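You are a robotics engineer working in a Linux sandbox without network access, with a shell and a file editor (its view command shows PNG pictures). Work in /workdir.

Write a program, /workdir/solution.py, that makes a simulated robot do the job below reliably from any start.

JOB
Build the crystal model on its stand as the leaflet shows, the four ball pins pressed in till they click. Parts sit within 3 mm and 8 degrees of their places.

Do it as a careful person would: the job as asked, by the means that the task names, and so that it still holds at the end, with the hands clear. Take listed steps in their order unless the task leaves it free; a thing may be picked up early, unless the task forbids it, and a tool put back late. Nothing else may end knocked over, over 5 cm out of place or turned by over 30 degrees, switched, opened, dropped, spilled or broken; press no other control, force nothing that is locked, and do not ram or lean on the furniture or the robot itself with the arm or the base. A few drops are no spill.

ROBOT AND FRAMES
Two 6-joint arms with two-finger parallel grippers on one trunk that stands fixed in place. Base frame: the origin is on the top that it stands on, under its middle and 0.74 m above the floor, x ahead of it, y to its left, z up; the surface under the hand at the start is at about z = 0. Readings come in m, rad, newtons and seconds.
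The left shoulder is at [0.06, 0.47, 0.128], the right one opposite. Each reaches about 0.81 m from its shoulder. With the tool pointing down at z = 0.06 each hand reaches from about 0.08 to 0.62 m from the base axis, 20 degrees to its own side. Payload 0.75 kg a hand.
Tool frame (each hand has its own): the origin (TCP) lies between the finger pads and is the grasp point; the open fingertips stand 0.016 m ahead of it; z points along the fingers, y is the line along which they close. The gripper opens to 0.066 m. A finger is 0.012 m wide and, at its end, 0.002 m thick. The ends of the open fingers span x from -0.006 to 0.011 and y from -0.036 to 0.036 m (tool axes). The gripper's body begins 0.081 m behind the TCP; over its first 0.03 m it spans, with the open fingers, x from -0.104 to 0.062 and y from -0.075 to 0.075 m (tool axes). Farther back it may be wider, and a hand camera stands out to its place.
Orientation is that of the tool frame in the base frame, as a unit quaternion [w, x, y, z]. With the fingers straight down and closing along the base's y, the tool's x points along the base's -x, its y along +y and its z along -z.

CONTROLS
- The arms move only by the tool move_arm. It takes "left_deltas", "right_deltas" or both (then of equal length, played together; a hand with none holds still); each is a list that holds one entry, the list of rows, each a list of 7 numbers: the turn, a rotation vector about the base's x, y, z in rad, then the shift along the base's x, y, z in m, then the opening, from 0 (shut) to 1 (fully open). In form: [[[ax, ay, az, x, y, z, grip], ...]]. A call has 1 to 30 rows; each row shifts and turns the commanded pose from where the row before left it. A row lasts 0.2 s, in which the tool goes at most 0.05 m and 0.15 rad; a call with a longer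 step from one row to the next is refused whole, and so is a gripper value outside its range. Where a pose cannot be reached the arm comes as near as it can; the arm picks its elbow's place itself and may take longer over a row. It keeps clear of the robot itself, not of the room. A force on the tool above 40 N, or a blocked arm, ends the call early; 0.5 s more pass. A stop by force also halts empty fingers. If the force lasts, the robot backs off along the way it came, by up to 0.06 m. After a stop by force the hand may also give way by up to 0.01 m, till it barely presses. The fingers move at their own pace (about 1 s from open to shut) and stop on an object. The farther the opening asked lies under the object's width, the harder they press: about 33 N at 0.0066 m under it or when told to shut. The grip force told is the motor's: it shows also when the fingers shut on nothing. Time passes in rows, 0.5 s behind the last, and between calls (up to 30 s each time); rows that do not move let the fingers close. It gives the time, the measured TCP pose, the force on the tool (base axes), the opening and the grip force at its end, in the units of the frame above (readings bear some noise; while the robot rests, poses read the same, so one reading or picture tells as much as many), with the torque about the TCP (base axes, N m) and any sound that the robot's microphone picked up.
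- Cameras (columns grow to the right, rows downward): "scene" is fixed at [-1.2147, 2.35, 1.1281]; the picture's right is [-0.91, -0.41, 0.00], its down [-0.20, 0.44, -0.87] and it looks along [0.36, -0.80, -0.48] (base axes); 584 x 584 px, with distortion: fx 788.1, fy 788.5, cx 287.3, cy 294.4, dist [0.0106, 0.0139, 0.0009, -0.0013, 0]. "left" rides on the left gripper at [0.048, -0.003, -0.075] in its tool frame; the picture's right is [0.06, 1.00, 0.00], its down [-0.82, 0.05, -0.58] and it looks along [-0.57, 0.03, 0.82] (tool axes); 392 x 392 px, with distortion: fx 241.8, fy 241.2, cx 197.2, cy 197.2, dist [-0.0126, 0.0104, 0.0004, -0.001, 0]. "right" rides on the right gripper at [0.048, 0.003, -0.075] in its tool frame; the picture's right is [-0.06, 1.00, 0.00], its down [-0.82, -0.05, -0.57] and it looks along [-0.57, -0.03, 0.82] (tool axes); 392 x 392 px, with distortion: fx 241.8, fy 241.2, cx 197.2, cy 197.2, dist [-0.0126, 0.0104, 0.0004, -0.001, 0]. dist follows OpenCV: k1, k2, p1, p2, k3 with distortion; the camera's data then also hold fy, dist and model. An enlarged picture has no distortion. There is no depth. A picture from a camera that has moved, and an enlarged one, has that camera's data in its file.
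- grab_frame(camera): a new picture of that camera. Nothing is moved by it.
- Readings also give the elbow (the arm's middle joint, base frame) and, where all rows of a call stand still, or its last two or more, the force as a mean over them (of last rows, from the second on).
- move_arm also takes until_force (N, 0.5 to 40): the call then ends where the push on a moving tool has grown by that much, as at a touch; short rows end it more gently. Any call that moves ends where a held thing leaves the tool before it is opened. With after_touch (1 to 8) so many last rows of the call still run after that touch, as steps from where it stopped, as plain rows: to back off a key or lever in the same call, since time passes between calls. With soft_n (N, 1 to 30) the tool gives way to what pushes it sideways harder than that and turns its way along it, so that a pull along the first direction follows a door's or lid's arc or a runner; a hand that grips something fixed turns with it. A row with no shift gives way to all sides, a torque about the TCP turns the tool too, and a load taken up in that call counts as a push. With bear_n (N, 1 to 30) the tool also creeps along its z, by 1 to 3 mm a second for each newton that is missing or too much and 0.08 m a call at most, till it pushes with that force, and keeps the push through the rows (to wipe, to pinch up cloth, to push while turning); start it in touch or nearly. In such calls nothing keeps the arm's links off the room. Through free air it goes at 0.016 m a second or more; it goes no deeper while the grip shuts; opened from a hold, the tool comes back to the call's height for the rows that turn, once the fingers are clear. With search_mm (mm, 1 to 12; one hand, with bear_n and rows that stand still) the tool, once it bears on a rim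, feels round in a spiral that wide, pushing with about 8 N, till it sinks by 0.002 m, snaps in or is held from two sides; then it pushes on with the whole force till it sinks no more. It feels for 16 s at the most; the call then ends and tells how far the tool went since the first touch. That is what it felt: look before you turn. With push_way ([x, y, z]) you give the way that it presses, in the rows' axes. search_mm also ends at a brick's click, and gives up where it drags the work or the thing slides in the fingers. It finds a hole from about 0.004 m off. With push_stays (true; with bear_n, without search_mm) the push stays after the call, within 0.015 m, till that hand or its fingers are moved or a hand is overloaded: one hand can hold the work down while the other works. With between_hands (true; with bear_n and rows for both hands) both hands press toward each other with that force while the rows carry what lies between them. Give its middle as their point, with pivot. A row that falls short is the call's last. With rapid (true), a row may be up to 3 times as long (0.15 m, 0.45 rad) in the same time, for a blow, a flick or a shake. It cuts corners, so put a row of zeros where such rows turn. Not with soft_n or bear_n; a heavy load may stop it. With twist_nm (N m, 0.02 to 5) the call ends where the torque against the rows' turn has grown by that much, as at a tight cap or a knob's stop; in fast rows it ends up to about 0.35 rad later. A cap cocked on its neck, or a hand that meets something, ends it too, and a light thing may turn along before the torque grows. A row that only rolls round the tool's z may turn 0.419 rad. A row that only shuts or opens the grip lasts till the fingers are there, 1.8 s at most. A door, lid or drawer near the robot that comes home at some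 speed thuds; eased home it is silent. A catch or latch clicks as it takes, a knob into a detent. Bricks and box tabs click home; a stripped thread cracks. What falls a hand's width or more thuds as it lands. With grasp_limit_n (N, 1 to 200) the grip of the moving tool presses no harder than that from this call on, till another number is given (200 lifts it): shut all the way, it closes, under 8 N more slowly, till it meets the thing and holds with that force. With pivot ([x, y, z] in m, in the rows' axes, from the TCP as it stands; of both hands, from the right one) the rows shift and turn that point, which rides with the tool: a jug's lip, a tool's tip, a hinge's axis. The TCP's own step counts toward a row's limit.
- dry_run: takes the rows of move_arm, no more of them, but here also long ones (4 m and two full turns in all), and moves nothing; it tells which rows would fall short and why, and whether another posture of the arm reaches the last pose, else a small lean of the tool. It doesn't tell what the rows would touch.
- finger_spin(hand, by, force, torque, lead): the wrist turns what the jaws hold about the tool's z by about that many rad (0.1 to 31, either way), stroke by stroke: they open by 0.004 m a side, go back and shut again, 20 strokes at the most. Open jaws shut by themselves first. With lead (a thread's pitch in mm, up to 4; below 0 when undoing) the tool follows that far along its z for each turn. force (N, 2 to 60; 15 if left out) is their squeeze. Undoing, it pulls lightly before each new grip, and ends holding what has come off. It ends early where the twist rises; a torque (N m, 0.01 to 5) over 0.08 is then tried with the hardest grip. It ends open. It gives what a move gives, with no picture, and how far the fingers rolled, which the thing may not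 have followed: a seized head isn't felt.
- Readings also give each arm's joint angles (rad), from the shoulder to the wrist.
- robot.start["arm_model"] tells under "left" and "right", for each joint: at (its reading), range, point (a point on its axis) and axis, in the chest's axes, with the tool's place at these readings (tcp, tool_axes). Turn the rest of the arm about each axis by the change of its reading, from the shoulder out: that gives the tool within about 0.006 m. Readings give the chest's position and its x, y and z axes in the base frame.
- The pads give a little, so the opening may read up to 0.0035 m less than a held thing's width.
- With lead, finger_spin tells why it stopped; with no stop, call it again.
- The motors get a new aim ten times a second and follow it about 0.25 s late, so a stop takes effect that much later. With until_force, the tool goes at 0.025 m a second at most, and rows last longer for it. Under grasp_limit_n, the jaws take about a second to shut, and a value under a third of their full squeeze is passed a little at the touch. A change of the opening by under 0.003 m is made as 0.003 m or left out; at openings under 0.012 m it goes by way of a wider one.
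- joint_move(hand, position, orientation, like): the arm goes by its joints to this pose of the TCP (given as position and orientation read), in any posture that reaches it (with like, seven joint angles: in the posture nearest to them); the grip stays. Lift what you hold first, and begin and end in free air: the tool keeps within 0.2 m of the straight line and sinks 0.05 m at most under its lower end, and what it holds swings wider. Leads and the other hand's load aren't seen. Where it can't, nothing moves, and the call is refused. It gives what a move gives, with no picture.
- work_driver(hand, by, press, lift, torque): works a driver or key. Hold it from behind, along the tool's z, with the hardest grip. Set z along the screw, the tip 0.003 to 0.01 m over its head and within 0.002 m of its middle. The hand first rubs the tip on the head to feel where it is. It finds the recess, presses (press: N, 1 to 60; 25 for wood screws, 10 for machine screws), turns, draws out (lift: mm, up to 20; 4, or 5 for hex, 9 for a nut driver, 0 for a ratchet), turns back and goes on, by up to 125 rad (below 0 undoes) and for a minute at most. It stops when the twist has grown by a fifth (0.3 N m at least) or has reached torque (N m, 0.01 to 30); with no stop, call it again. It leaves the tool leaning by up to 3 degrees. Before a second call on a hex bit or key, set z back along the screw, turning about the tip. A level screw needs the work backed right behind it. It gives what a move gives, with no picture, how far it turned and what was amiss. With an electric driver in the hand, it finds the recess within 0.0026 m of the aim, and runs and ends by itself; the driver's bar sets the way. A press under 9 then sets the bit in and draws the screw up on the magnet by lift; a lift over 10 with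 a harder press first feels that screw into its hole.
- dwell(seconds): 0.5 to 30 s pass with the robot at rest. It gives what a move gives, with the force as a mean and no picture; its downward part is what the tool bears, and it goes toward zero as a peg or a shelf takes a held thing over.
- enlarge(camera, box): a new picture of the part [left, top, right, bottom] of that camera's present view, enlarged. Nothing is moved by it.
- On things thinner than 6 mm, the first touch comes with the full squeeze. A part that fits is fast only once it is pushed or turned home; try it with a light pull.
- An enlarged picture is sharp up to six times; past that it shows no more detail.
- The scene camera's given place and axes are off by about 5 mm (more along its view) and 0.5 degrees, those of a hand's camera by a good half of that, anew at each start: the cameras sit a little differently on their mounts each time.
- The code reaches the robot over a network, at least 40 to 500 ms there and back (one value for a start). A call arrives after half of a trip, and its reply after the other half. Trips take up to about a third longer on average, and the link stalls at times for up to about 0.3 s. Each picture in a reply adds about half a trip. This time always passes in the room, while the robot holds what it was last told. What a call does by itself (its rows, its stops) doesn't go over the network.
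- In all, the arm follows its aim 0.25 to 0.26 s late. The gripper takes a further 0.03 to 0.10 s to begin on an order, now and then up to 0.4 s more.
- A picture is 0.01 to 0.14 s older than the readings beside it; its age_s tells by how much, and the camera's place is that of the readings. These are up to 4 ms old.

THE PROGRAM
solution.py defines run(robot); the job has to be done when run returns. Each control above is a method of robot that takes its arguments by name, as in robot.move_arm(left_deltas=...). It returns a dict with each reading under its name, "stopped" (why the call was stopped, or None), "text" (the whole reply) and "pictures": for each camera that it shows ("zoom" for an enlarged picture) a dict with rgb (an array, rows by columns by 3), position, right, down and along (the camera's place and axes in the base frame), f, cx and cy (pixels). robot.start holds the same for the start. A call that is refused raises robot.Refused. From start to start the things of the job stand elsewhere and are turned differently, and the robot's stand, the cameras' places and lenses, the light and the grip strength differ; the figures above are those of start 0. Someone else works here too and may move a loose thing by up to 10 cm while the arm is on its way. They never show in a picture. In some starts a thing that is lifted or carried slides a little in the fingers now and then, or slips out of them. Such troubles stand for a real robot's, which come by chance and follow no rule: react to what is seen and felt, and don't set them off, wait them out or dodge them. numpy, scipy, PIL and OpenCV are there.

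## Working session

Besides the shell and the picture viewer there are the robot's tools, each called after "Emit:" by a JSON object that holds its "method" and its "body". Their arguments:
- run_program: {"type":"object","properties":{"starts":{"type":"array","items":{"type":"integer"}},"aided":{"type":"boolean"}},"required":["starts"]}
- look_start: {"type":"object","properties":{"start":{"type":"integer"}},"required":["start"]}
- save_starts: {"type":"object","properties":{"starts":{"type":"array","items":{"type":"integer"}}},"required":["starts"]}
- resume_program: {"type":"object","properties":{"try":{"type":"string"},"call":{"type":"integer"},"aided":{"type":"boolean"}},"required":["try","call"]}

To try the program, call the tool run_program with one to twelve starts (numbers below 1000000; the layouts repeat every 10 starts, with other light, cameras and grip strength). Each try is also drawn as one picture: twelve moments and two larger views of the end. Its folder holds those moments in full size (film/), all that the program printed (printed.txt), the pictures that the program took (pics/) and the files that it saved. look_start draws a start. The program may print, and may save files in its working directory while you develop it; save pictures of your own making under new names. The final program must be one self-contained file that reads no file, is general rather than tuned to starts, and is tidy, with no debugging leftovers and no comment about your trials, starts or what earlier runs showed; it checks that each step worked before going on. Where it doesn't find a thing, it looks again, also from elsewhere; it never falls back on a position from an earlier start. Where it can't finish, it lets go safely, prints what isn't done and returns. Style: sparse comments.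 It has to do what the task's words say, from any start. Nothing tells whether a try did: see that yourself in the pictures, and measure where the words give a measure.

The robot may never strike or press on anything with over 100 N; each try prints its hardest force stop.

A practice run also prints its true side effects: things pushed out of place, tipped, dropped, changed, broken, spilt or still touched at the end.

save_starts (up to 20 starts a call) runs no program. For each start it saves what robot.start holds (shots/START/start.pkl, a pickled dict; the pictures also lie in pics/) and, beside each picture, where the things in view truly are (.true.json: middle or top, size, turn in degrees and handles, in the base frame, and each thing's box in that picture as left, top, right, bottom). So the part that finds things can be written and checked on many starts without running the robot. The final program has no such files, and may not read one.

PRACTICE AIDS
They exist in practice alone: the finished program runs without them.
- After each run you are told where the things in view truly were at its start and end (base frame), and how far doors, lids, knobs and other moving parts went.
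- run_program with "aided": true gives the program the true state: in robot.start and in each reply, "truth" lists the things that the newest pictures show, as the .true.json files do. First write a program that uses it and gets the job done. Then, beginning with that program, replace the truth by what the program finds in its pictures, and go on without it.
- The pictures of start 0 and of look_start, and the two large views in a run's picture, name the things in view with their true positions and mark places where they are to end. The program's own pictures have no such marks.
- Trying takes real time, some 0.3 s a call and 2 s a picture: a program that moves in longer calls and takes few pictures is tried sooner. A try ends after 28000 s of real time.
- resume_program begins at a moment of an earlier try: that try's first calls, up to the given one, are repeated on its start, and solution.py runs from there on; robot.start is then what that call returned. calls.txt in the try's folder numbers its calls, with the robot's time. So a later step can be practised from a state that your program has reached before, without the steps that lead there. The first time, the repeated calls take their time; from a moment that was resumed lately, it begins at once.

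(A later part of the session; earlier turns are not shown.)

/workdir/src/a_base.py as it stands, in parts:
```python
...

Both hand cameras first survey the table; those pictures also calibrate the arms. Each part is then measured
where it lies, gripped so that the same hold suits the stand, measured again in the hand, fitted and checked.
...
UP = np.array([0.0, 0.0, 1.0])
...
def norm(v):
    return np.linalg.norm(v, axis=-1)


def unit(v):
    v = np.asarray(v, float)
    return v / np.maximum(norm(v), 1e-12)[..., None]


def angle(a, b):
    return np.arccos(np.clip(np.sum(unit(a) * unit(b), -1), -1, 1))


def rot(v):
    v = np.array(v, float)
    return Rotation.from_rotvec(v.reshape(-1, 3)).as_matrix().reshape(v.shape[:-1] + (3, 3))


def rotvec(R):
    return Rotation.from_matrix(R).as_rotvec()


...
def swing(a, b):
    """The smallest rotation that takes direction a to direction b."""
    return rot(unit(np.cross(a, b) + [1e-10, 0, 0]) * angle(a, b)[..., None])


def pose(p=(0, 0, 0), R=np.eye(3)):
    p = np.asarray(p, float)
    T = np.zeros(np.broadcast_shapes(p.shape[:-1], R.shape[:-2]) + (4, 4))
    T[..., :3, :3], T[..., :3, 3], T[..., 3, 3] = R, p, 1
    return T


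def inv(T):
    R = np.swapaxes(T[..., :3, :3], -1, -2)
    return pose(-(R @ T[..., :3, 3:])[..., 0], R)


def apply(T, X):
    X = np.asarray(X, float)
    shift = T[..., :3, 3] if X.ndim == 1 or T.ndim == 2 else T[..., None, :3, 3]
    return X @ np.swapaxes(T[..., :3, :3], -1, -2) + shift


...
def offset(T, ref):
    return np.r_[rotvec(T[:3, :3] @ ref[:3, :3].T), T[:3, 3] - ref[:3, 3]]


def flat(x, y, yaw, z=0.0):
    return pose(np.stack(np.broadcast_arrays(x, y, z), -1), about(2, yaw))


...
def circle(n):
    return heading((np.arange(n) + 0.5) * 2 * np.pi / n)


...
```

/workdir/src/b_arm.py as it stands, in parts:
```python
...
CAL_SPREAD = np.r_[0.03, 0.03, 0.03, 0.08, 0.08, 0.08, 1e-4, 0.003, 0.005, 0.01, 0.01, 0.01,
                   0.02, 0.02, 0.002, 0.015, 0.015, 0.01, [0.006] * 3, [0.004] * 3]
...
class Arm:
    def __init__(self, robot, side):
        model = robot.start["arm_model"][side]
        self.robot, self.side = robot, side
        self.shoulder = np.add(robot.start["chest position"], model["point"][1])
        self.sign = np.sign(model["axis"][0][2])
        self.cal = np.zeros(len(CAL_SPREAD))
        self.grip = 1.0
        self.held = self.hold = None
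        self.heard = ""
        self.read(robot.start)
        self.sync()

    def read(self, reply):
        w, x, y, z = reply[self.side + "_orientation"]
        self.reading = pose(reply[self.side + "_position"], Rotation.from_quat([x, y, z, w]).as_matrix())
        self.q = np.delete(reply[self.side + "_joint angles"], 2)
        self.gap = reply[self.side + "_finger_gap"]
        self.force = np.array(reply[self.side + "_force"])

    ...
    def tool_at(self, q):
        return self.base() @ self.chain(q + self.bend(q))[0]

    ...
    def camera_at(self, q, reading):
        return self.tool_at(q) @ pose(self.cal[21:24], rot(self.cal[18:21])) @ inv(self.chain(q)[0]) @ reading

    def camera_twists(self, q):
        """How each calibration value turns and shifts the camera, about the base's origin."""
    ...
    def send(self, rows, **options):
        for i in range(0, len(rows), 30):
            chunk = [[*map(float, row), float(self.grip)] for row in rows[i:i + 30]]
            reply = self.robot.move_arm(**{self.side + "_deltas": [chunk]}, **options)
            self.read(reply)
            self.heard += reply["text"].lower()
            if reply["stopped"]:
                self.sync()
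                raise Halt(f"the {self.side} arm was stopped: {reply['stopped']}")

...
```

View /workdir/v/a.png

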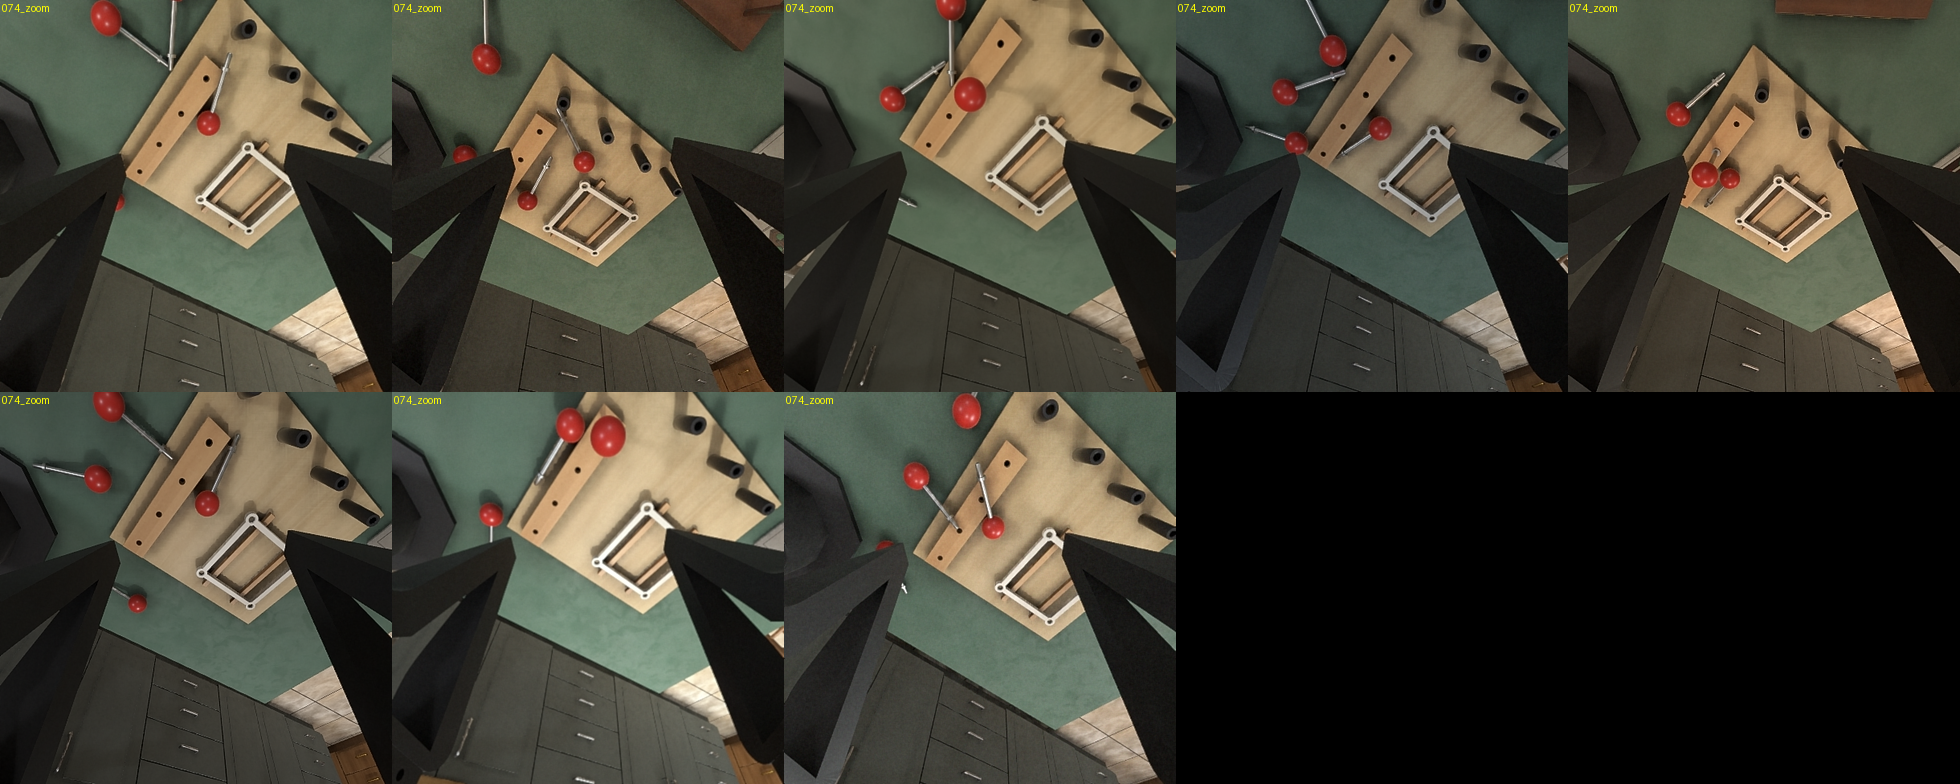

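```bash
cd /workdir; cat > src/c_view.py <<'EOF'


# ---------------------------------------------------------------- pictures

class View:
    """A picture of a hand camera, placed by its arm's calibration."""

    def __init__(self, arm, picture):
        self.arm, self.q, self.gap, self.rgb = arm, arm.q, arm.gap, picture["rgb"]
        self.f, self.centre = picture["f"], np.array([picture["cx"], picture["cy"]])
        axes = np.array([picture["right"], picture["down"], picture["along"]]).T
        self.reading = pose(picture["position"], rot(rotvec(axes)))
        self.layers = {}
        self.place()
        self.free = np.ones(self.rgb.shape[:2], np.float32)
        for side in (-1, 1):
            self.hide(apply(arm.tool_at(self.q), (FINGER_HULL + [0, self.gap / 2, 0]) * [1, side, 1]))

    def place(self):
        self.T = self.arm.camera_at(self.q, self.reading)
        self.eye = self.T[:3, 3]

    def hide(self, X):
        cv2.fillConvexPoly(self.free, cv2.convexHull(self.project(X).clip(-3e4, 3e4).astype(np.int32)), 0)

    def project(self, X):
        Y = (X - self.eye) @ self.T[:3, :3]
        return Y[..., :2] / np.maximum(Y[..., 2:], 1e-3) * self.f + self.centre

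    def rays(self, uv):
        return unit(np.concatenate([(uv - self.centre) / self.f, np.ones_like(uv[..., :1])], -1))

    def layer(self, name, blur=0.7):
        """An image in which the named material stands out bright."""
        if (name, blur) not in self.layers:
            r, g, b = cv2.split(np.log(cv2.GaussianBlur(self.rgb.astype(np.float32), (0, 0), blur) + 8))
            green, warm = g - (r + b) / 2, r - b - self.arm.cast
            self.layers[name, blur] = LAYERS[name](green, warm, (r + g + b) / 3).astype(np.float32)
        return self.layers[name, blur]

    def sees(self, uv):
        return sample(self.free, uv) > 0.99


LAYERS = {
    "green": lambda green, warm, light: green - 0.5 * np.maximum(warm, 0),
    "red": lambda green, warm, light: -green,
    "warm": lambda green, warm, light: warm,
    "light": lambda green, warm, light: light,
    "dark": lambda green, warm, light: -light,
    "wood": lambda green, warm, light: 0.5 * warm - green,
    "brass": lambda green, warm, light: green + 0.3 * warm + 0.3 * light,
}


def sample(image, uv):
    points = uv.reshape(-1, 2).astype(np.float32)
    grid = np.pad(points, ((0, -len(points) % 1024), (0, 0))).reshape(-1, 1024, 2)
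    return cv2.remap(image, grid, None, cv2.INTER_LINEAR).ravel()[:len(points)].reshape(uv.shape[:-1])


def edge_steps(view, name, uv, normal, reach):
    """How far along each normal the layer falls off most steeply, and by how much."""
    s = np.arange(-np.ceil(reach) - 2, np.ceil(reach) + 2.1, 0.5)
    line = uv[:, None] + s[:, None] * normal[:, None]
    profile, seen = sample(view.layer(name), line), view.sees(line)
    fall, s = (profile[:, :-4] - profile[:, 4:]) * seen[:, :-4] * seen[:, 4:], s[2:-2]
    i, k = np.arange(len(uv)), np.argmax((fall * np.exp(-0.5 * (s / reach) ** 2))[:, 2:-2], 1) + 2
    a, b, c = fall[i, k - 2], fall[i, k], fall[i, k + 2]
    peak = (b >= a) & (b >= c) & seen[i, k - 2] & seen[i, k + 6]
    return s[k] + np.clip(0.5 * (a - c) / np.minimum(a - 2 * b + c, -1e-6), -1, 1), b * peak


def cone_through(rays):
    n = np.linalg.lstsq(rays, np.ones(len(rays)), rcond=None)[0]
    return unit(n), np.arccos(min(1 / norm(n), 1 - 1e-9))


def find_balls(view, colour):
    """Round things of a colour, each as its direction in the camera's frame and its angular radius."""
    level = {"green": 0.45, "red": 0.26}[colour]
    layer, rng, found = view.layer(colour), np.random.default_rng(0), []
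    mask = cv2.morphologyEx((layer > level).astype(np.uint8), cv2.MORPH_OPEN, np.ones((3, 3)))
    for contour in cv2.findContours(mask, cv2.RETR_EXTERNAL, cv2.CHAIN_APPROX_NONE)[0]:
        rays = view.rays(contour[:, 0].astype(float))
        for _ in range(3):
            if len(rays) < 0.1 * view.f:
                break
            a, b, c = rays[rng.integers(len(rays), size=(3, 200))]
            axes = unit(np.cross(b - a, c - a))
            axes *= np.sign(axes[:, 2:])
            halves = angle(axes, a)
            slack = (0.8 / view.f + 0.015 * halves)[:, None]
            miss = np.arccos(np.clip(axes @ rays.T, -1, 1)) - halves[:, None]
            best = np.argmax((np.abs(miss) < slack).sum(1) * (halves > 0.02) * (halves < 0.3))
            if not 0.02 < halves[best] < 0.3:
                break
            ball = refine_ball(view, colour, level, *cone_through(rays[np.abs(miss[best]) < slack[best]]))
            if ball and all(angle(ball[0], axis) > 0.5 * half for axis, half in found):
                found.append(ball)
            rays = rays[miss[best] > 2 * slack[best]]
    return found


def refine_ball(view, colour, level, axis, half):
    def rim(scale):
        directions = (circle(72) * np.sin(scale * half) + UP * np.cos(scale * half)) @ swing(UP, axis).T
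        return directions[:, :2] / directions[:, 2:] * view.f + view.centre

    for _ in range(2):
        if not 0.015 < half < 0.35:
            return None
        uv, normal = rim(1), unit(rim(1.01) - rim(1))
        step, fall = edge_steps(view, colour, uv, normal, 2 + 0.03 * half * view.f)
        rays = view.rays(uv + step[:, None] * normal)[fall > 0.05]
        for slack in (3, 1.5, 1):
            if len(rays) < 28:
                return None
            axis, half = cone_through(rays)
            rays = rays[np.abs(angle(rays, axis) - half) < slack * (0.6 / view.f + 0.006 * half)]
    inside = np.r_[rim(0.8), rim(0.5)]
    inside = inside[view.sees(inside)]
    return (axis, half) if len(inside) > 50 and np.mean(sample(view.layer(colour), inside) > 0.8 * level) > 0.6 else None


def top_view(views, name, z, low, high, cell=0.002):
    """The layer as seen on the level z, indexed by x and y; nan where no picture shows it."""
    x, y = np.meshgrid(np.arange(low[0], high[0], cell), np.arange(low[1], high[1], cell), indexing="ij")
    X, stack = np.stack([x, y, np.full_like(x, z)], -1), []
    for view in views:
        uv = view.project(X)
        stack.append(np.where(view.sees(uv), sample(view.layer(name), uv), np.inf))
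    stack = np.sort(stack, 0)
    count = np.isfinite(stack).sum(0)
    return np.where(count > 0, np.take_along_axis(stack, (count // 2)[None], 0)[0], np.nan), X
EOF
cat > src/d_cal.py <<'EOF'


# ---------------------------------------------------------------- calibration

class Calibration:
    """Fits an arm's joint, base and camera errors so that its pictures agree on the balls and the stand."""

    def __init__(self, arm):
        self.arm, self.views, self.found = arm, [], []
        self.colours, self.places, self.sightings = [], np.zeros((0, 3)), []
        self.stands, self.stand_sightings = np.zeros((0, 3)), []

    def add(self, view):
        self.views.append(view)
        self.found.append([(colour, *ball) for colour in RADIUS for ball in find_balls(view, colour)])
        self.match(view, self.found[-1], 0.16)
        self.solve(4)

    def match(self, view, balls, doubt):
        centres = [view.eye + view.T[:3, :3] @ axis * RADIUS[colour] / np.sin(half) for colour, axis, half in balls]
        keep = [i for i, c in enumerate(centres) if -0.02 - 0.3 * doubt < c[2] < 0.12 + 0.2 * doubt]
        expected = unit((self.places - view.eye) @ view.T[:3, :3])
        pairs = [(i, k, balls[i][1] - expected[k]) for i in keep for k, colour in enumerate(self.colours)
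                 if colour == balls[i][0] and norm(balls[i][1] - expected[k]) < doubt + 0.03
                 and abs(np.log(norm(centres[i] - view.eye) / norm(self.places[k] - view.eye))) < 0.12 + 0.4 * doubt]
        shifts = [np.zeros(3)] + [d for _, _, d in pairs if norm(d) < doubt]
        shift = max(shifts, key=lambda s: len({i for i, _, d in pairs if norm(d - s) < 0.035}) - norm(s) / 0.09)
        for i in keep:
            miss, k = min([(norm(d - shift), k) for j, k, d in pairs if j == i], default=(1, 0))
            if miss > 0.03 + 0.1 * doubt:
                k = len(self.colours)
                self.colours.append(balls[i][0])
                self.places = np.r_[self.places, [centres[i]]]
            self.sightings.append((view, k, *balls[i][1:]))

    def rematch(self):
        self.colours, self.places, self.sightings = [], np.zeros((0, 3)), []
        for view, balls in zip(self.views, self.found):
            self.match(view, balls, 0.0)
        self.solve(8)

    def add_stand(self, view, T, information):
        state = np.r_[T[:2, 3], np.arctan2(T[1, 0], T[0, 0])]
        if not len(self.stands) or norm((state - self.stands[-1]) * [1, 1, 0.1]) > 0.012:
            self.stands = np.r_[self.stands, [state]]
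        spread = np.linalg.inv(information + np.eye(6)) + np.diag([0.0015] * 3 + [0.0002] * 3) ** 2
        self.stand_sightings.append((view, len(self.stands) - 1, inv(view.T) @ T,
                                     np.linalg.inv(np.linalg.cholesky(spread))))
        self.solve(4)

    def solve(self, rounds):
        arm, n = self.arm, len(CAL_SPREAD)
        m = n + self.places.size
        for turn in range(rounds):
            H, g = np.eye(m + self.stands.size) * 10.0, np.zeros(m + self.stands.size)
            tolerance = max(2.5, 40 / 3 ** turn)

            def add(columns, J, r, scale=tolerance):
                w = 1 / (1 + r @ r / scale ** 2)
                H[np.ix_(columns, columns)] += w * J.T @ J
                g[columns] += w * J.T @ r

            add(np.arange(n), np.diag(1 / CAL_SPREAD), arm.cal / CAL_SPREAD, np.inf)
            twists = {view: arm.camera_twists(view.q) for view in self.views}

            def moves(view, X):
                return twists[view][3:] + np.cross(twists[view][:3].T, X).T

            for k, X in enumerate(self.places):
                add([n + 3 * k + 2], np.array([[1 / 0.006]]), np.array([(X[2] - 0.02) / 0.006]), 1.5)
            for view, k, axis, half in self.sightings:
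                ray, far = view.T[:3, :3] @ axis, RADIUS[self.colours[k]] / np.sin(half)
                W = swing(UP, ray).T / (far * np.array([[0.0015], [0.0015], [0.04]]))
                add(np.r_[:n, n + 3 * k:n + 3 * k + 3], W @ np.c_[moves(view, self.places[k]), -np.eye(3)],
                    W @ (view.eye + far * ray - self.places[k]))
            for view, k, seen, W in self.stand_sightings:
                T = view.T @ seen
                J = np.c_[np.r_[twists[view][:3], moves(view, T[:3, 3])], -np.eye(6)[:, [3, 4, 2]]]
                add(np.r_[:n, m + 3 * k:m + 3 * k + 3], W @ J, W @ offset(T, flat(*self.stands[k])), 2 * tolerance)
            step = -np.linalg.solve(H, g)
            arm.cal = arm.cal + step[:n]
            self.places = self.places + step[n:m].reshape(-1, 3)
            self.stands = self.stands + step[m:].reshape(-1, 3)
            for view in self.views:
                view.place()
EOF
cat > src/b_parts.py <<'EOF'
RADIUS = {"green": 0.017, "red": 0.015}
FINGER_HULL = np.array([[x, y, z] for z, xs, ys in ((0.018, (-0.005, 0.010), (-0.002, 0.004)), (-0.05, (-0.022, 0.028), (0.0, 0.02))) for x in xs for y in ys])
EOF
sed -i 's/        self.grip = 1.0/        self.grip, self.cast = 1.0, 0.0/' src/b_arm.py
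cat > dev/lib.py <<'EOF'
import glob,pickle,sys,time
for f in sorted(glob.glob('/workdir/src/*.py')): exec(compile(open(f).read(),f,'exec'))
np.set_printoptions(precision=2,suppress=True,linewidth=200)
def unpack(p): return dict(p,rgb=cv2.imdecode(p['rgb'],1))
class Fake: pass
def load(run):
    log=pickle.load(open(f'/workdir/runs/{run}/log.pkl','rb')); r=Fake(); r.start=log[0][2]
    arms={s:Arm(r,s) for s in('left','right')}; views=[]
    for n,(name,kw,rep) in enumerate(log):
        if name=='move_arm':
            for a in arms.values(): a.read(rep)
        if name=='enlarge' and kw['camera']!='scene':
            v=View(arms[kw['camera']],unpack(rep['pictures']['zoom'])); v.truth=rep.get('truth'); v.n=n; views.append(v)
    return arms,views,log
def tile(ims,cols,out='/workdir/v/a.png',scale=1):
    h=max(i.shape[0] for i in ims);w=max(i.shape[1] for i in ims); o=np.zeros((h*-(-len(ims)//cols),w*cols,3),np.uint8)
    for k,i in enumerate(ims): o[k//cols*h:k//cols*h+i.shape[0],k%cols*w:k%cols*w+i.shape[1]]=i if i.ndim==3 else i[...,None]
    if scale!=1: o=cv2.resize(o,None,fx=scale,fy=scale,interpolation=cv2.INTER_AREA if scale<1 else cv2.INTER_CUBIC)
    cv2.imwrite(out,o[...,::-1])
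def dots(im,uv,col=(255,255,0),k=1):
    for u in np.reshape(uv,(-1,2)):
        x,y=np.round((u+.5)*k-.5).astype(int)
        if 0<=x<im.shape[1] and 0<=y<im.shape[0]: im[y,x]=col
    return im
def label(im,t):
    cv2.putText(im,str(t),(2,12),0,.42,(255,255,0),1); return im
def grey(a,lo,hi): return np.clip((np.nan_to_num(a,nan=lo)-lo)/(hi-lo)*255,0,255).astype(np.uint8)
EOF
cat > dev/t.py <<'EOF'
from lib import *
ims=[]
for s in range(20,30):
    arms,views,log=load(f'007_start{s}'); t=time.time()
    TR=np.array(list({tuple(t['centre']) for v in views for t in v.truth if t['name'] in('green bead','red bead')}))
    for a in arms.values():
        C=Calibration(a)
        for v in views:
            if v.arm is a: v.place(); C.add(v)
        n0=len(C.places); C.rematch()
        cnt=np.bincount([k for _,k,_,_ in C.sightings]); res=[angle(v.T[:3,:3]@ax,C.places[k]-v.eye)*1000 for v,k,ax,h in C.sightings]
        sz=[np.sin(h)*norm(C.places[k]-v.eye)/RADIUS[C.colours[k]] for v,k,ax,h in C.sightings]
        d=np.array([p-TR[norm(TR-p).argmin()] for p in C.places[cnt>2]])*1000; d=d[norm(d)<25]
        print(s,a.side,n0,cnt,'res',np.percentile(res,[50,90,100]),'sz',np.median(sz).round(3),np.std(sz).round(3),'off',a.cal[3:6]*1000,'err',*( (d.mean(0),d.std(0)) if len(d) else ()))
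    if s in(20,23,26):
        for v in views: v.layers.update({(c,.7):v.rgb[...,c].astype(np.float32) for c in range(3)})
        ims.append(np.dstack([grey(top_view(views,c,.009,(-.06,-.7),(.7,.72),.0015)[0],0,255) for c in range(3)])[::-1,::-1])
v=views[3]; ims.append(np.hstack([(v.rgb*(.5+.5*v.free[...,None])+60*(1-v.free[...,None])).astype(np.uint8) for v in (views[3],views[26])]))
print(time.time()-t)
tile(ims,2)
EOF
cd dev; python3 t.py
```

```text
20 left 12 [ 6  8  5  7  6  1  3  2  4  7 15  2  2  1  1  1  2  1  1  1] res [0.96 2.09 4.9 ] sz 0.957 0.037 off [38.73 32.58 67.52] err [ -2.79 -10.83  -0.19] [2.53 1.91 1.83]
20 right 12 [ 7  2  4  2  7  1  2  1  2  1  1  1 10  5  2] res [0.78 1.64 2.27] sz 0.975 0.021 off [ 50.9 -52.6 -20.4] err [-1.13 13.59  5.97] [1.75 0.85 0.03]
21 left 12 [ 7  3  5  5  3  2  6  5  4  1 16  1  1  3  1] res [0.92 1.44 3.34] sz 0.961 0.028 off [ 17.59  58.77 -29.49] err [-12.05  -4.83  -0.66] [1.42 1.97 0.86]
21 right 14 [ 6  6  2  4  1  1 14  1  1  2  1  1  3  5  2  1  1  2] res [0.86 1.94 3.66] sz 0.962 0.03 off [ 16.38 -59.15  -3.3 ] err [ 9.13 12.46  7.78] [1.01 3.43 1.  ]
22 left 14 [4 8 7 8 4 4 5 4 8 5 1 1 1] res [0.7  1.21 2.74] sz 0.973 0.019 off [33.53 -0.94  3.91] err [ 1.19 -6.3   1.63] [2.5  2.09 0.52]
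22 right 9 [5 4 4 4 1 2 1 1 1 7] res [0.46 1.39 2.27] sz 0.981 0.027 off [ 3.88  7.34 51.15] err [-0.44  8.68  4.96] [0. 0. 0.]
23 left 13 [5 3 6 4 3 7 7 5 4 3 2 1 1 1 2 2 1] res [0.97 1.87 2.2 ] sz 0.956 0.038 off [-103.95  -15.35   23.4 ] err [ 8.92  8.42 -2.32] [4.64 4.1  3.17]
23 right 7 [7 7 4 8 1 1 1] res [0.51 0.99 2.59] sz 0.981 0.029 off [ 21.87  18.13 -48.44] err
24 left 11 [4 6 6 2 3 5 6 5 4 2 2 3 1 2 2 1 1 1] res [0.92 1.92 3.05] sz 0.956 0.022 off [ 75.46 -88.11  60.1 ] err [ 16.2  -12.18  -2.73] [2.81 2.21 0.96]
24 right 6 [7 2 4 4 2 2 2 1 2 2 1 1 3] res [0.8  1.64 2.25] sz 0.967 0.029 off [-32.42   1.36  53.54] err [10.72  8.14 -0.62] [0. 0. 0.]
25 left 13 [4 7 1 2 6 5 4 1 7 3 1 1 1 1 2 2 2 1] res [0.64 1.5  2.06] sz 0.963 0.031 off [ 37.7   -4.79 -42.12] err [-0.65 -7.98 -0.38] [2.53 2.2  1.14]
25 right 7 [3 4 1 1 2 2 2 2 2] res [0.37 0.7  0.89] sz 0.97 0.035 off [-12.28  37.12  52.04] err
26 left 13 [7 8 4 4 7 5 8 6 2 3 1 1 1] res [1.12 1.91 2.71] sz 0.963 0.036 off [ -68.25  -64.26 -140.49] err [21.97  5.21  0.33] [1.7  2.99 1.27]
26 right 10 [7 9 2 4 1 2 2 2 3 1] res [0.77 1.54 3.46] sz 0.97 0.031 off [  7.38  30.93 -12.91] err [-2.61 18.09 -0.36] [0. 0. 0.]
27 left 12 [8 6 9 4 4 5 7 7 2 3 2 3 1 1 1] res [0.84 1.38 1.53] sz 0.971 0.021 off [  6.81 -11.33  37.59] err [ 5.45 -2.73 -1.66] [1.96 1.91 1.22]
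27 right 10 [9 4 4 4 2 2 1 3 1 2 1 1 2] res [0.74 1.36 2.29] sz 0.977 0.027 off [-14.1  -26.33  -2.2 ] err [10.21 12.97 -4.89] [0. 0. 0.]
28 left 8 [8 8 1 1 2 2 1] res [0.54 1.22 1.61] sz 0.99 0.019 off [-35.19  -0.02  47.79] err [3.22 1.32 6.66] [2.35 0.33 1.94]
28 right 11 [6 4 6 5 5 2 3 1 1 1 1 6] res [0.72 1.57 2.89] sz 0.979 0.031 off [-31.5    5.37   2.47] err [5.   2.06 7.29] [0.7  0.85 0.05]
29 left 13 [5 3 7 7 7 5 5 1 4 2 1 1 1 1] res [0.73 1.27 1.64] sz 0.966 0.03 off [14.8  -0.49  0.29] err [ 1.45 -2.8  -1.44] [1.94 1.05 0.93]
29 right 5 [7 5 4 8 2 1] res [0.7  1.41 1.7 ] sz 1.006 0.033 off [ 76.59  37.57 -53.93] err
2.5304806232452393
```

View /workdir/v/a.png

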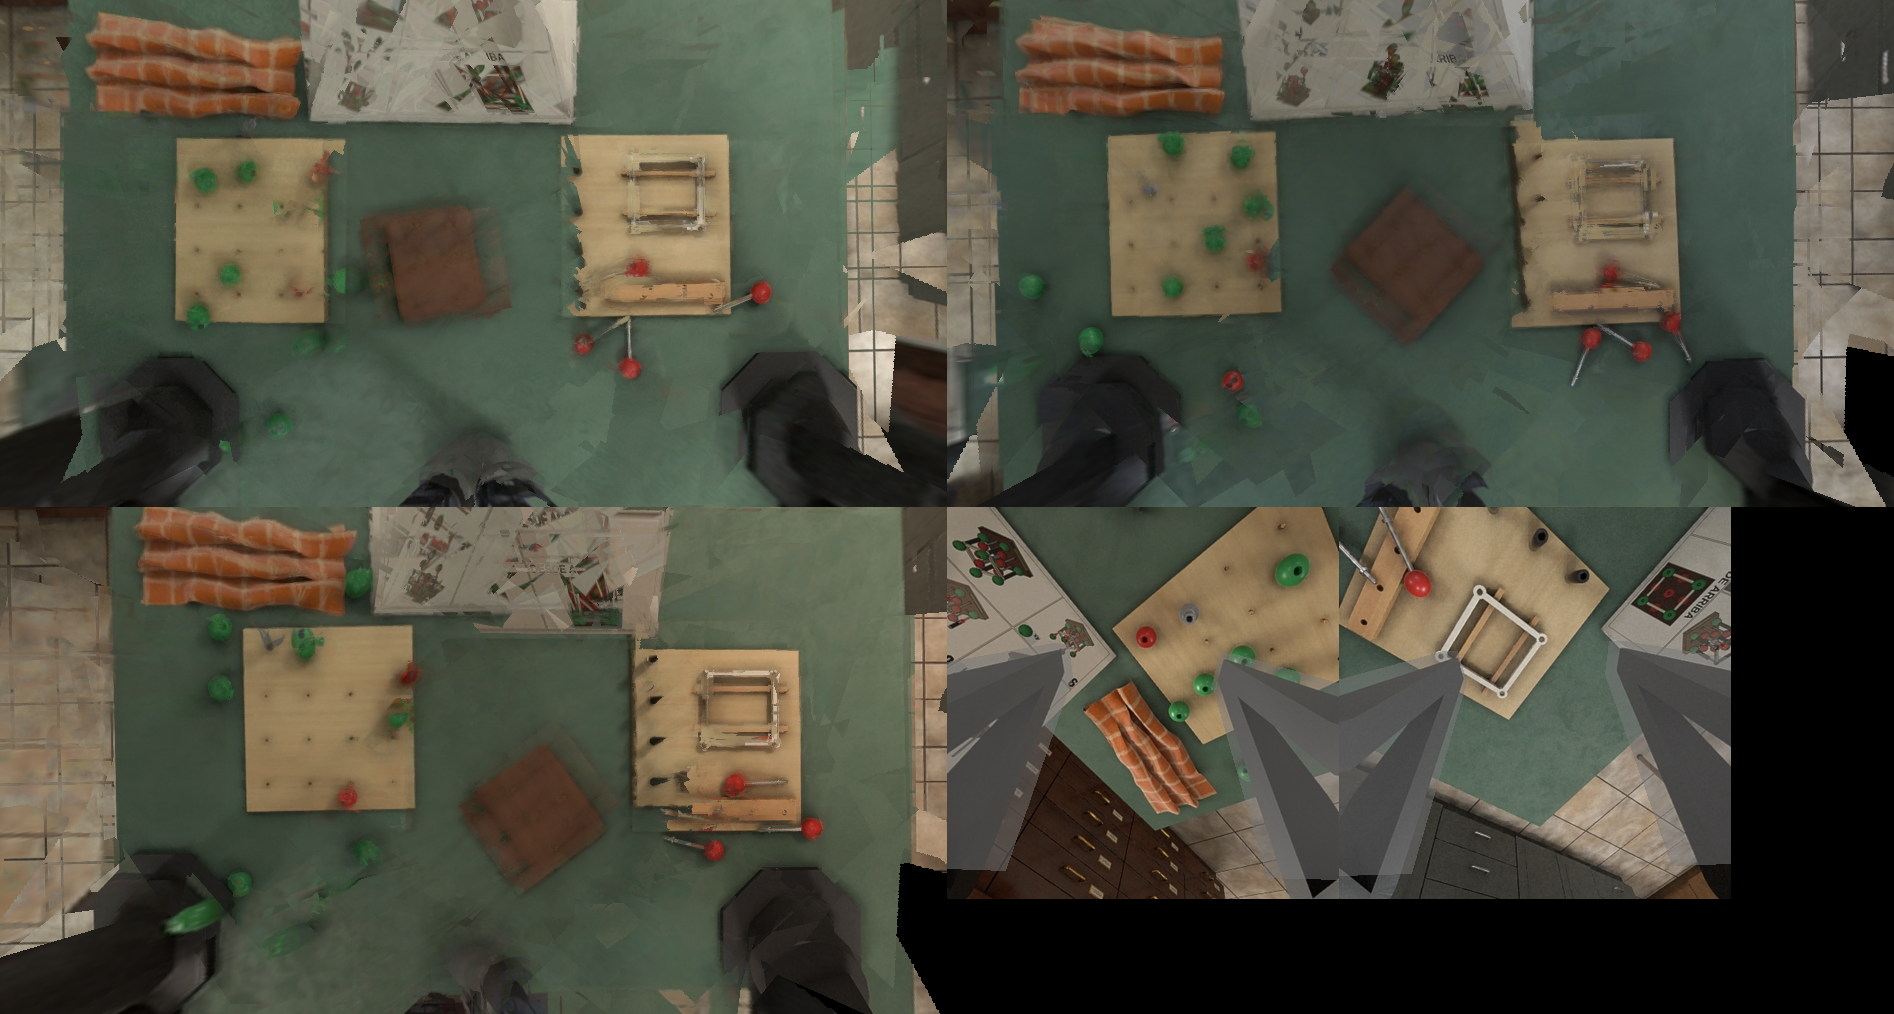

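```bash
cd /workdir/dev; cat > t.py <<'EOF'
from lib import *
ims=[]
for s in range(20,30):
    arms,views,log=load(f'007_start{s}')
    for a in arms.values():
        V=[v for v in views if v.arm is a]
        g=np.concatenate([-v.layer('red')[:150].ravel() for v in V]); w=np.concatenate([v.layer('warm')[:150].ravel() for v in V]); c=np.concatenate([v.rgb[:150].reshape(-1,3) for v in V])
        ix=np.clip(((w+.6)*100).astype(int),0,279); iy=np.clip(((1.3-g)*120).astype(int),0,279)
        n=np.zeros((280,280)); S=np.zeros((280,280,3)); np.add.at(n,(iy,ix),1); np.add.at(S,(iy,ix),c)
        col=S/(S.max(2,keepdims=True)+1); im=(col*np.clip(np.log1p(n)/6,0,1)[...,None]*255).astype(np.uint8)
        for k in np.arange(-1,2.1,.5): im[::3,int((k+.6)*100)%280]=90; im[int((1.3-k)*120)%280,::3]=90 if -1<=k<=1 else 0
        im[156,:]=130; im[:,60]=130
        ims.append(label(im,f'{s} {a.side}'))
tile(ims,7)
EOF
python3 t.py
```

```text
(no output)
```

View /workdir/v/a.png

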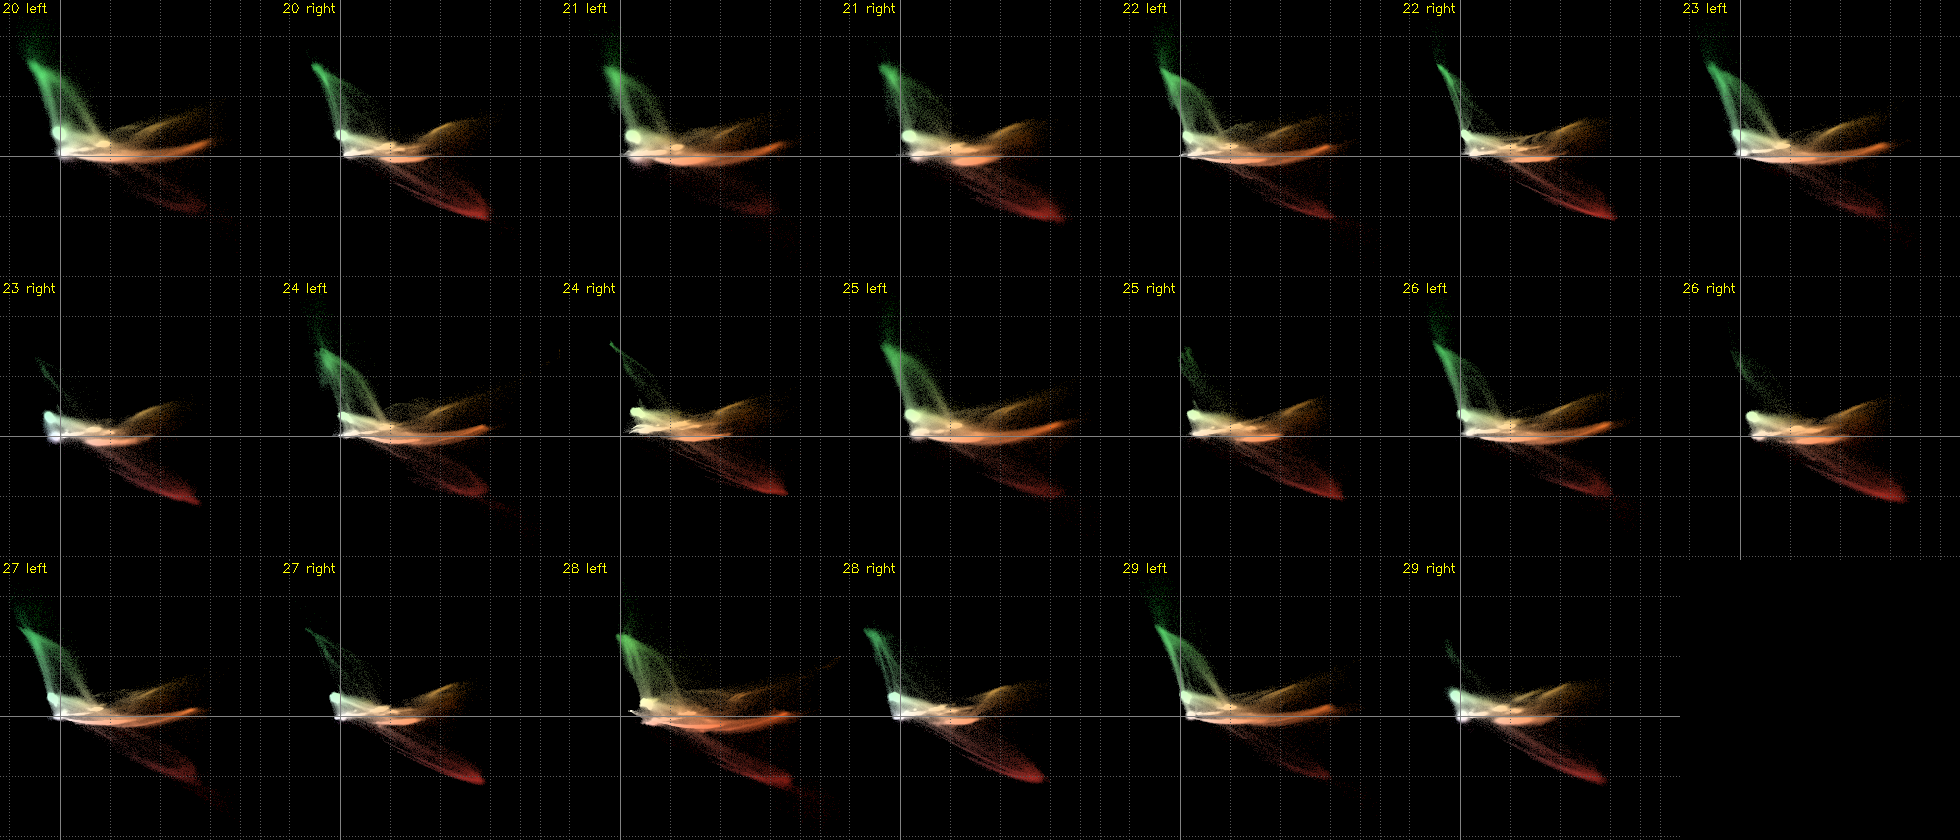

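```bash
cd /workdir; python3 - <<'EOF'
import re
s=open('src/c_view.py').read()
s=s.replace('''            r, g, b = cv2.split(np.log(cv2.GaussianBlur(self.rgb.astype(np.float32), (0, 0), blur) + 8))
            green, warm = g - (r + b) / 2, r - b - self.arm.cast
            self.layers[name, blur] = LAYERS[name](green, warm, (r + g + b) / 3).astype(np.float32)
''','''            green, warm, light = shades(self.rgb, blur)
            layer = LAYERS[name](green - self.arm.cast[0], warm - self.arm.cast[1], light)
            self.layers[name, blur] = layer.astype(np.float32)
''')
s=s.replace('''def sample(image, uv):''','''def shades(rgb, blur):
    r, g, b = cv2.split(np.log(cv2.GaussianBlur(rgb.astype(np.float32), (0, 0), blur) + 8))
    return g - (r + b) / 2, r - b, (r + g + b) / 3


def colour_cast(views):
    """How far the table's green is tinted in these pictures."""
    green, warm, _ = np.concatenate([np.reshape(shades(view.rgb[:140], 2), (3, -1)) for view in views], 1)
    count, greens, warms = np.histogram2d(green, warm, (28, 35), ((0.06, 0.34), (-0.3, 0.4)))
    i, j = np.unravel_index(ndimage.gaussian_filter(count, 1.5).argmax(), count.shape)
    return greens[i] - 0.175, warms[j] + 0.01


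def sample(image, uv):''')
s=s.replace('''    return cv2.remap(image, grid, None, cv2.INTER_LINEAR).ravel()[:len(points)].reshape(uv.shape[:-1])''','''    values = cv2.remap(image, grid, None, cv2.INTER_LINEAR).reshape((-1,) + image.shape[2:])
    return values[:len(points)].reshape(uv.shape[:-1] + image.shape[2:])''')
a=s.index('def edge_steps'); b=s.index('def cone_through')
s=s[:a]+'''def edge_steps(view, name, uv, normal, reach):
    """How far along each normal the layer falls off most steeply, and by how much."""
    s = np.arange(-np.ceil(reach) - 2, np.ceil(reach) + 2.1, 0.5)
    profile = sample(view.layer(name), uv[:, None] + s[:, None] * normal[:, None])
    fall, s = profile[:, :-6] - profile[:, 6:], s[3:-3]
    k = np.argmax(fall * np.exp(-0.5 * (s / reach) ** 2), 1)
    step, fall, window = s[k], fall[np.arange(len(k)), k], np.arange(-2.5, 2.6, 0.5)
    for _ in range(2):
        line = uv[:, None] + (step[:, None] + window)[..., None] * normal[:, None]
        colours = sample(view.rgb, line).astype(float)
        rise = np.sum(np.diff(colours, axis=1) * (colours[:, -1:] - colours[:, :1]), -1).clip(0) ** 2 + 1e-6
        step = step + rise @ (window[1:] - 0.25) / rise.sum(1)
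    return step, fall * view.sees(line[:, 0]) * view.sees(line[:, -1])


'''+s[b:]
open('src/c_view.py','w').write(s)
s=open('src/b_arm.py').read().replace("self.grip, self.cast = 1.0, 0.0","self.grip, self.cast = 1.0, (0.0, 0.0)"); open('src/b_arm.py','w').write(s)
s=open('dev/lib.py').read().replace("    return arms,views,log","""    for a in arms.values():
        V=[v for v in views if v.arm is a][:13]
        if V: a.cast=colour_cast(V)
    return arms,views,log"""); open('dev/lib.py','w').write(s)
EOF
cat > dev/t.py <<'EOF'
from lib import *
ims=[]
for s in range(20,30):
    arms,views,log=load(f'007_start{s}'); t=time.time()
    for a in arms.values():
        C=Calibration(a)
        for v in views:
            if v.arm is a: v.place(); C.add(v)
        n0=len(C.places); C.rematch()
        cnt=np.bincount([k for _,k,_,_ in C.sightings]); res=[angle(v.T[:3,:3]@ax,C.places[k]-v.eye)*1000 for v,k,ax,h in C.sightings]
        sz=[np.sin(h)*norm(C.places[k]-v.eye)/RADIUS[C.colours[k]] for v,k,ax,h in C.sightings]
        print(s,a.side,np.array(a.cast),n0,cnt,'res',np.percentile(res,[50,90,100]),'sz',np.median(sz).round(3),np.std(sz).round(3))
        if s in(28,21) and a.side=='left':
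            for i in (2,4,8,14,18):
                v=C.views[i]; im=v.rgb.copy()
                for c,ax,h in C.found[i]:
                    d=(circle(30)*np.sin(h)+UP*np.cos(h))@swing(UP,ax).T; dots(im,d[:,:2]/d[:,2:]*v.f+v.centre)
                ims.append(im)
tile(ims,5)
EOF
cd dev; python3 t.py
```

```text
20 left [ 0.02 -0.01] 13 [ 8  8  9  7  6  6  7  4  7 15  1  2  2] res [0.79 1.45 3.39] sz 0.975 0.021
20 right [-0.01  0.01] 11 [ 7  7  4  7  3  1  2  3  1  6  1 10  2] res [0.75 1.36 3.12] sz 0.986 0.019
21 left [-0.01  0.11] 12 [ 7  7  7  7  7  5  3  4 16  1  3  1] res [0.62 1.12 2.31] sz 0.979 0.02
21 right [-0.01  0.09] 14 [ 7  6  1  6  5  5  8 15  6  3  2  3  1] res [0.7  1.59 3.28] sz 0.978 0.02
22 left [-0.01  0.07] 12 [5 9 8 8 4 5 5 1 5 8 7 1 1] res [0.62 1.73 4.25] sz 0.988 0.023
22 right [-0.01  0.05] 10 [7 7 4 7 1 2 8 1 1 1] res [0.43 0.99 1.8 ] sz 0.985 0.014
23 left [ 0.01 -0.03] 14 [5 7 6 6 6 7 8 7 3 2 1 1 1] res [0.69 1.49 2.65] sz 0.972 0.022
23 right [-0.02 -0.11] 8 [7 7 4 8 1 1 2 1] res [0.37 0.78 5.12] sz 0.994 0.027
24 left [-0.01  0.03] 10 [7 7 7 6 4 5 6 7 7 3] res [0.85 1.53 2.29] sz 0.974 0.013
24 right [0.03 0.19] 10 [8 7 7 5 2 2 1 2 1 3 1] res [0.61 1.29 2.1 ] sz 0.981 0.014
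25 left [0.01 0.11] 13 [4 8 6 6 7 6 4 5 7 3 2 1] res [0.54 1.09 1.56] sz 0.982 0.017
25 right [-0.01  0.13] 10 [6 4 3 4 2 2 2 1 1 1] res [0.37 0.67 0.83] sz 0.986 0.013
26 left [0.01 0.03] 13 [7 8 5 5 7 4 5 8 6 2 1 2] res [0.71 1.68 2.72] sz 0.984 0.022
26 right [-0.02  0.13] 15 [8 9 4 4 6 2 2 3 1 1 1 1 1] res [0.5  0.82 1.03] sz 0.985 0.013
27 left [-0.02 -0.09] 12 [8 5 9 7 7 6 7 7 2 3 1 1] res [0.61 1.17 2.72] sz 0.981 0.012
27 right [-0.02 -0.05] 10 [9 7 4 4 5 3 1 3 1] res [0.47 0.96 1.26] sz 0.984 0.013
28 left [-0.06  0.25] 14 [ 8  7  5  5  7 13  1  4  6  8  3  1  1  1] res [0.65 1.47 2.46] sz 0.988 0.018
28 right [-0.01 -0.05] 12 [4 7 7 3 8 6 2 1 1 1 3 1 1] res [0.65 1.63 3.5 ] sz 0.983 0.026
29 left [-0.01  0.05] 13 [5 3 7 7 7 6 7 5 4 3 1 1 2] res [0.64 1.03 1.26] sz 0.975 0.016
29 right [-0.01 -0.03] 6 [7 7 4 8 2 1] res [0.52 1.37 1.89] sz 0.994 0.012
```

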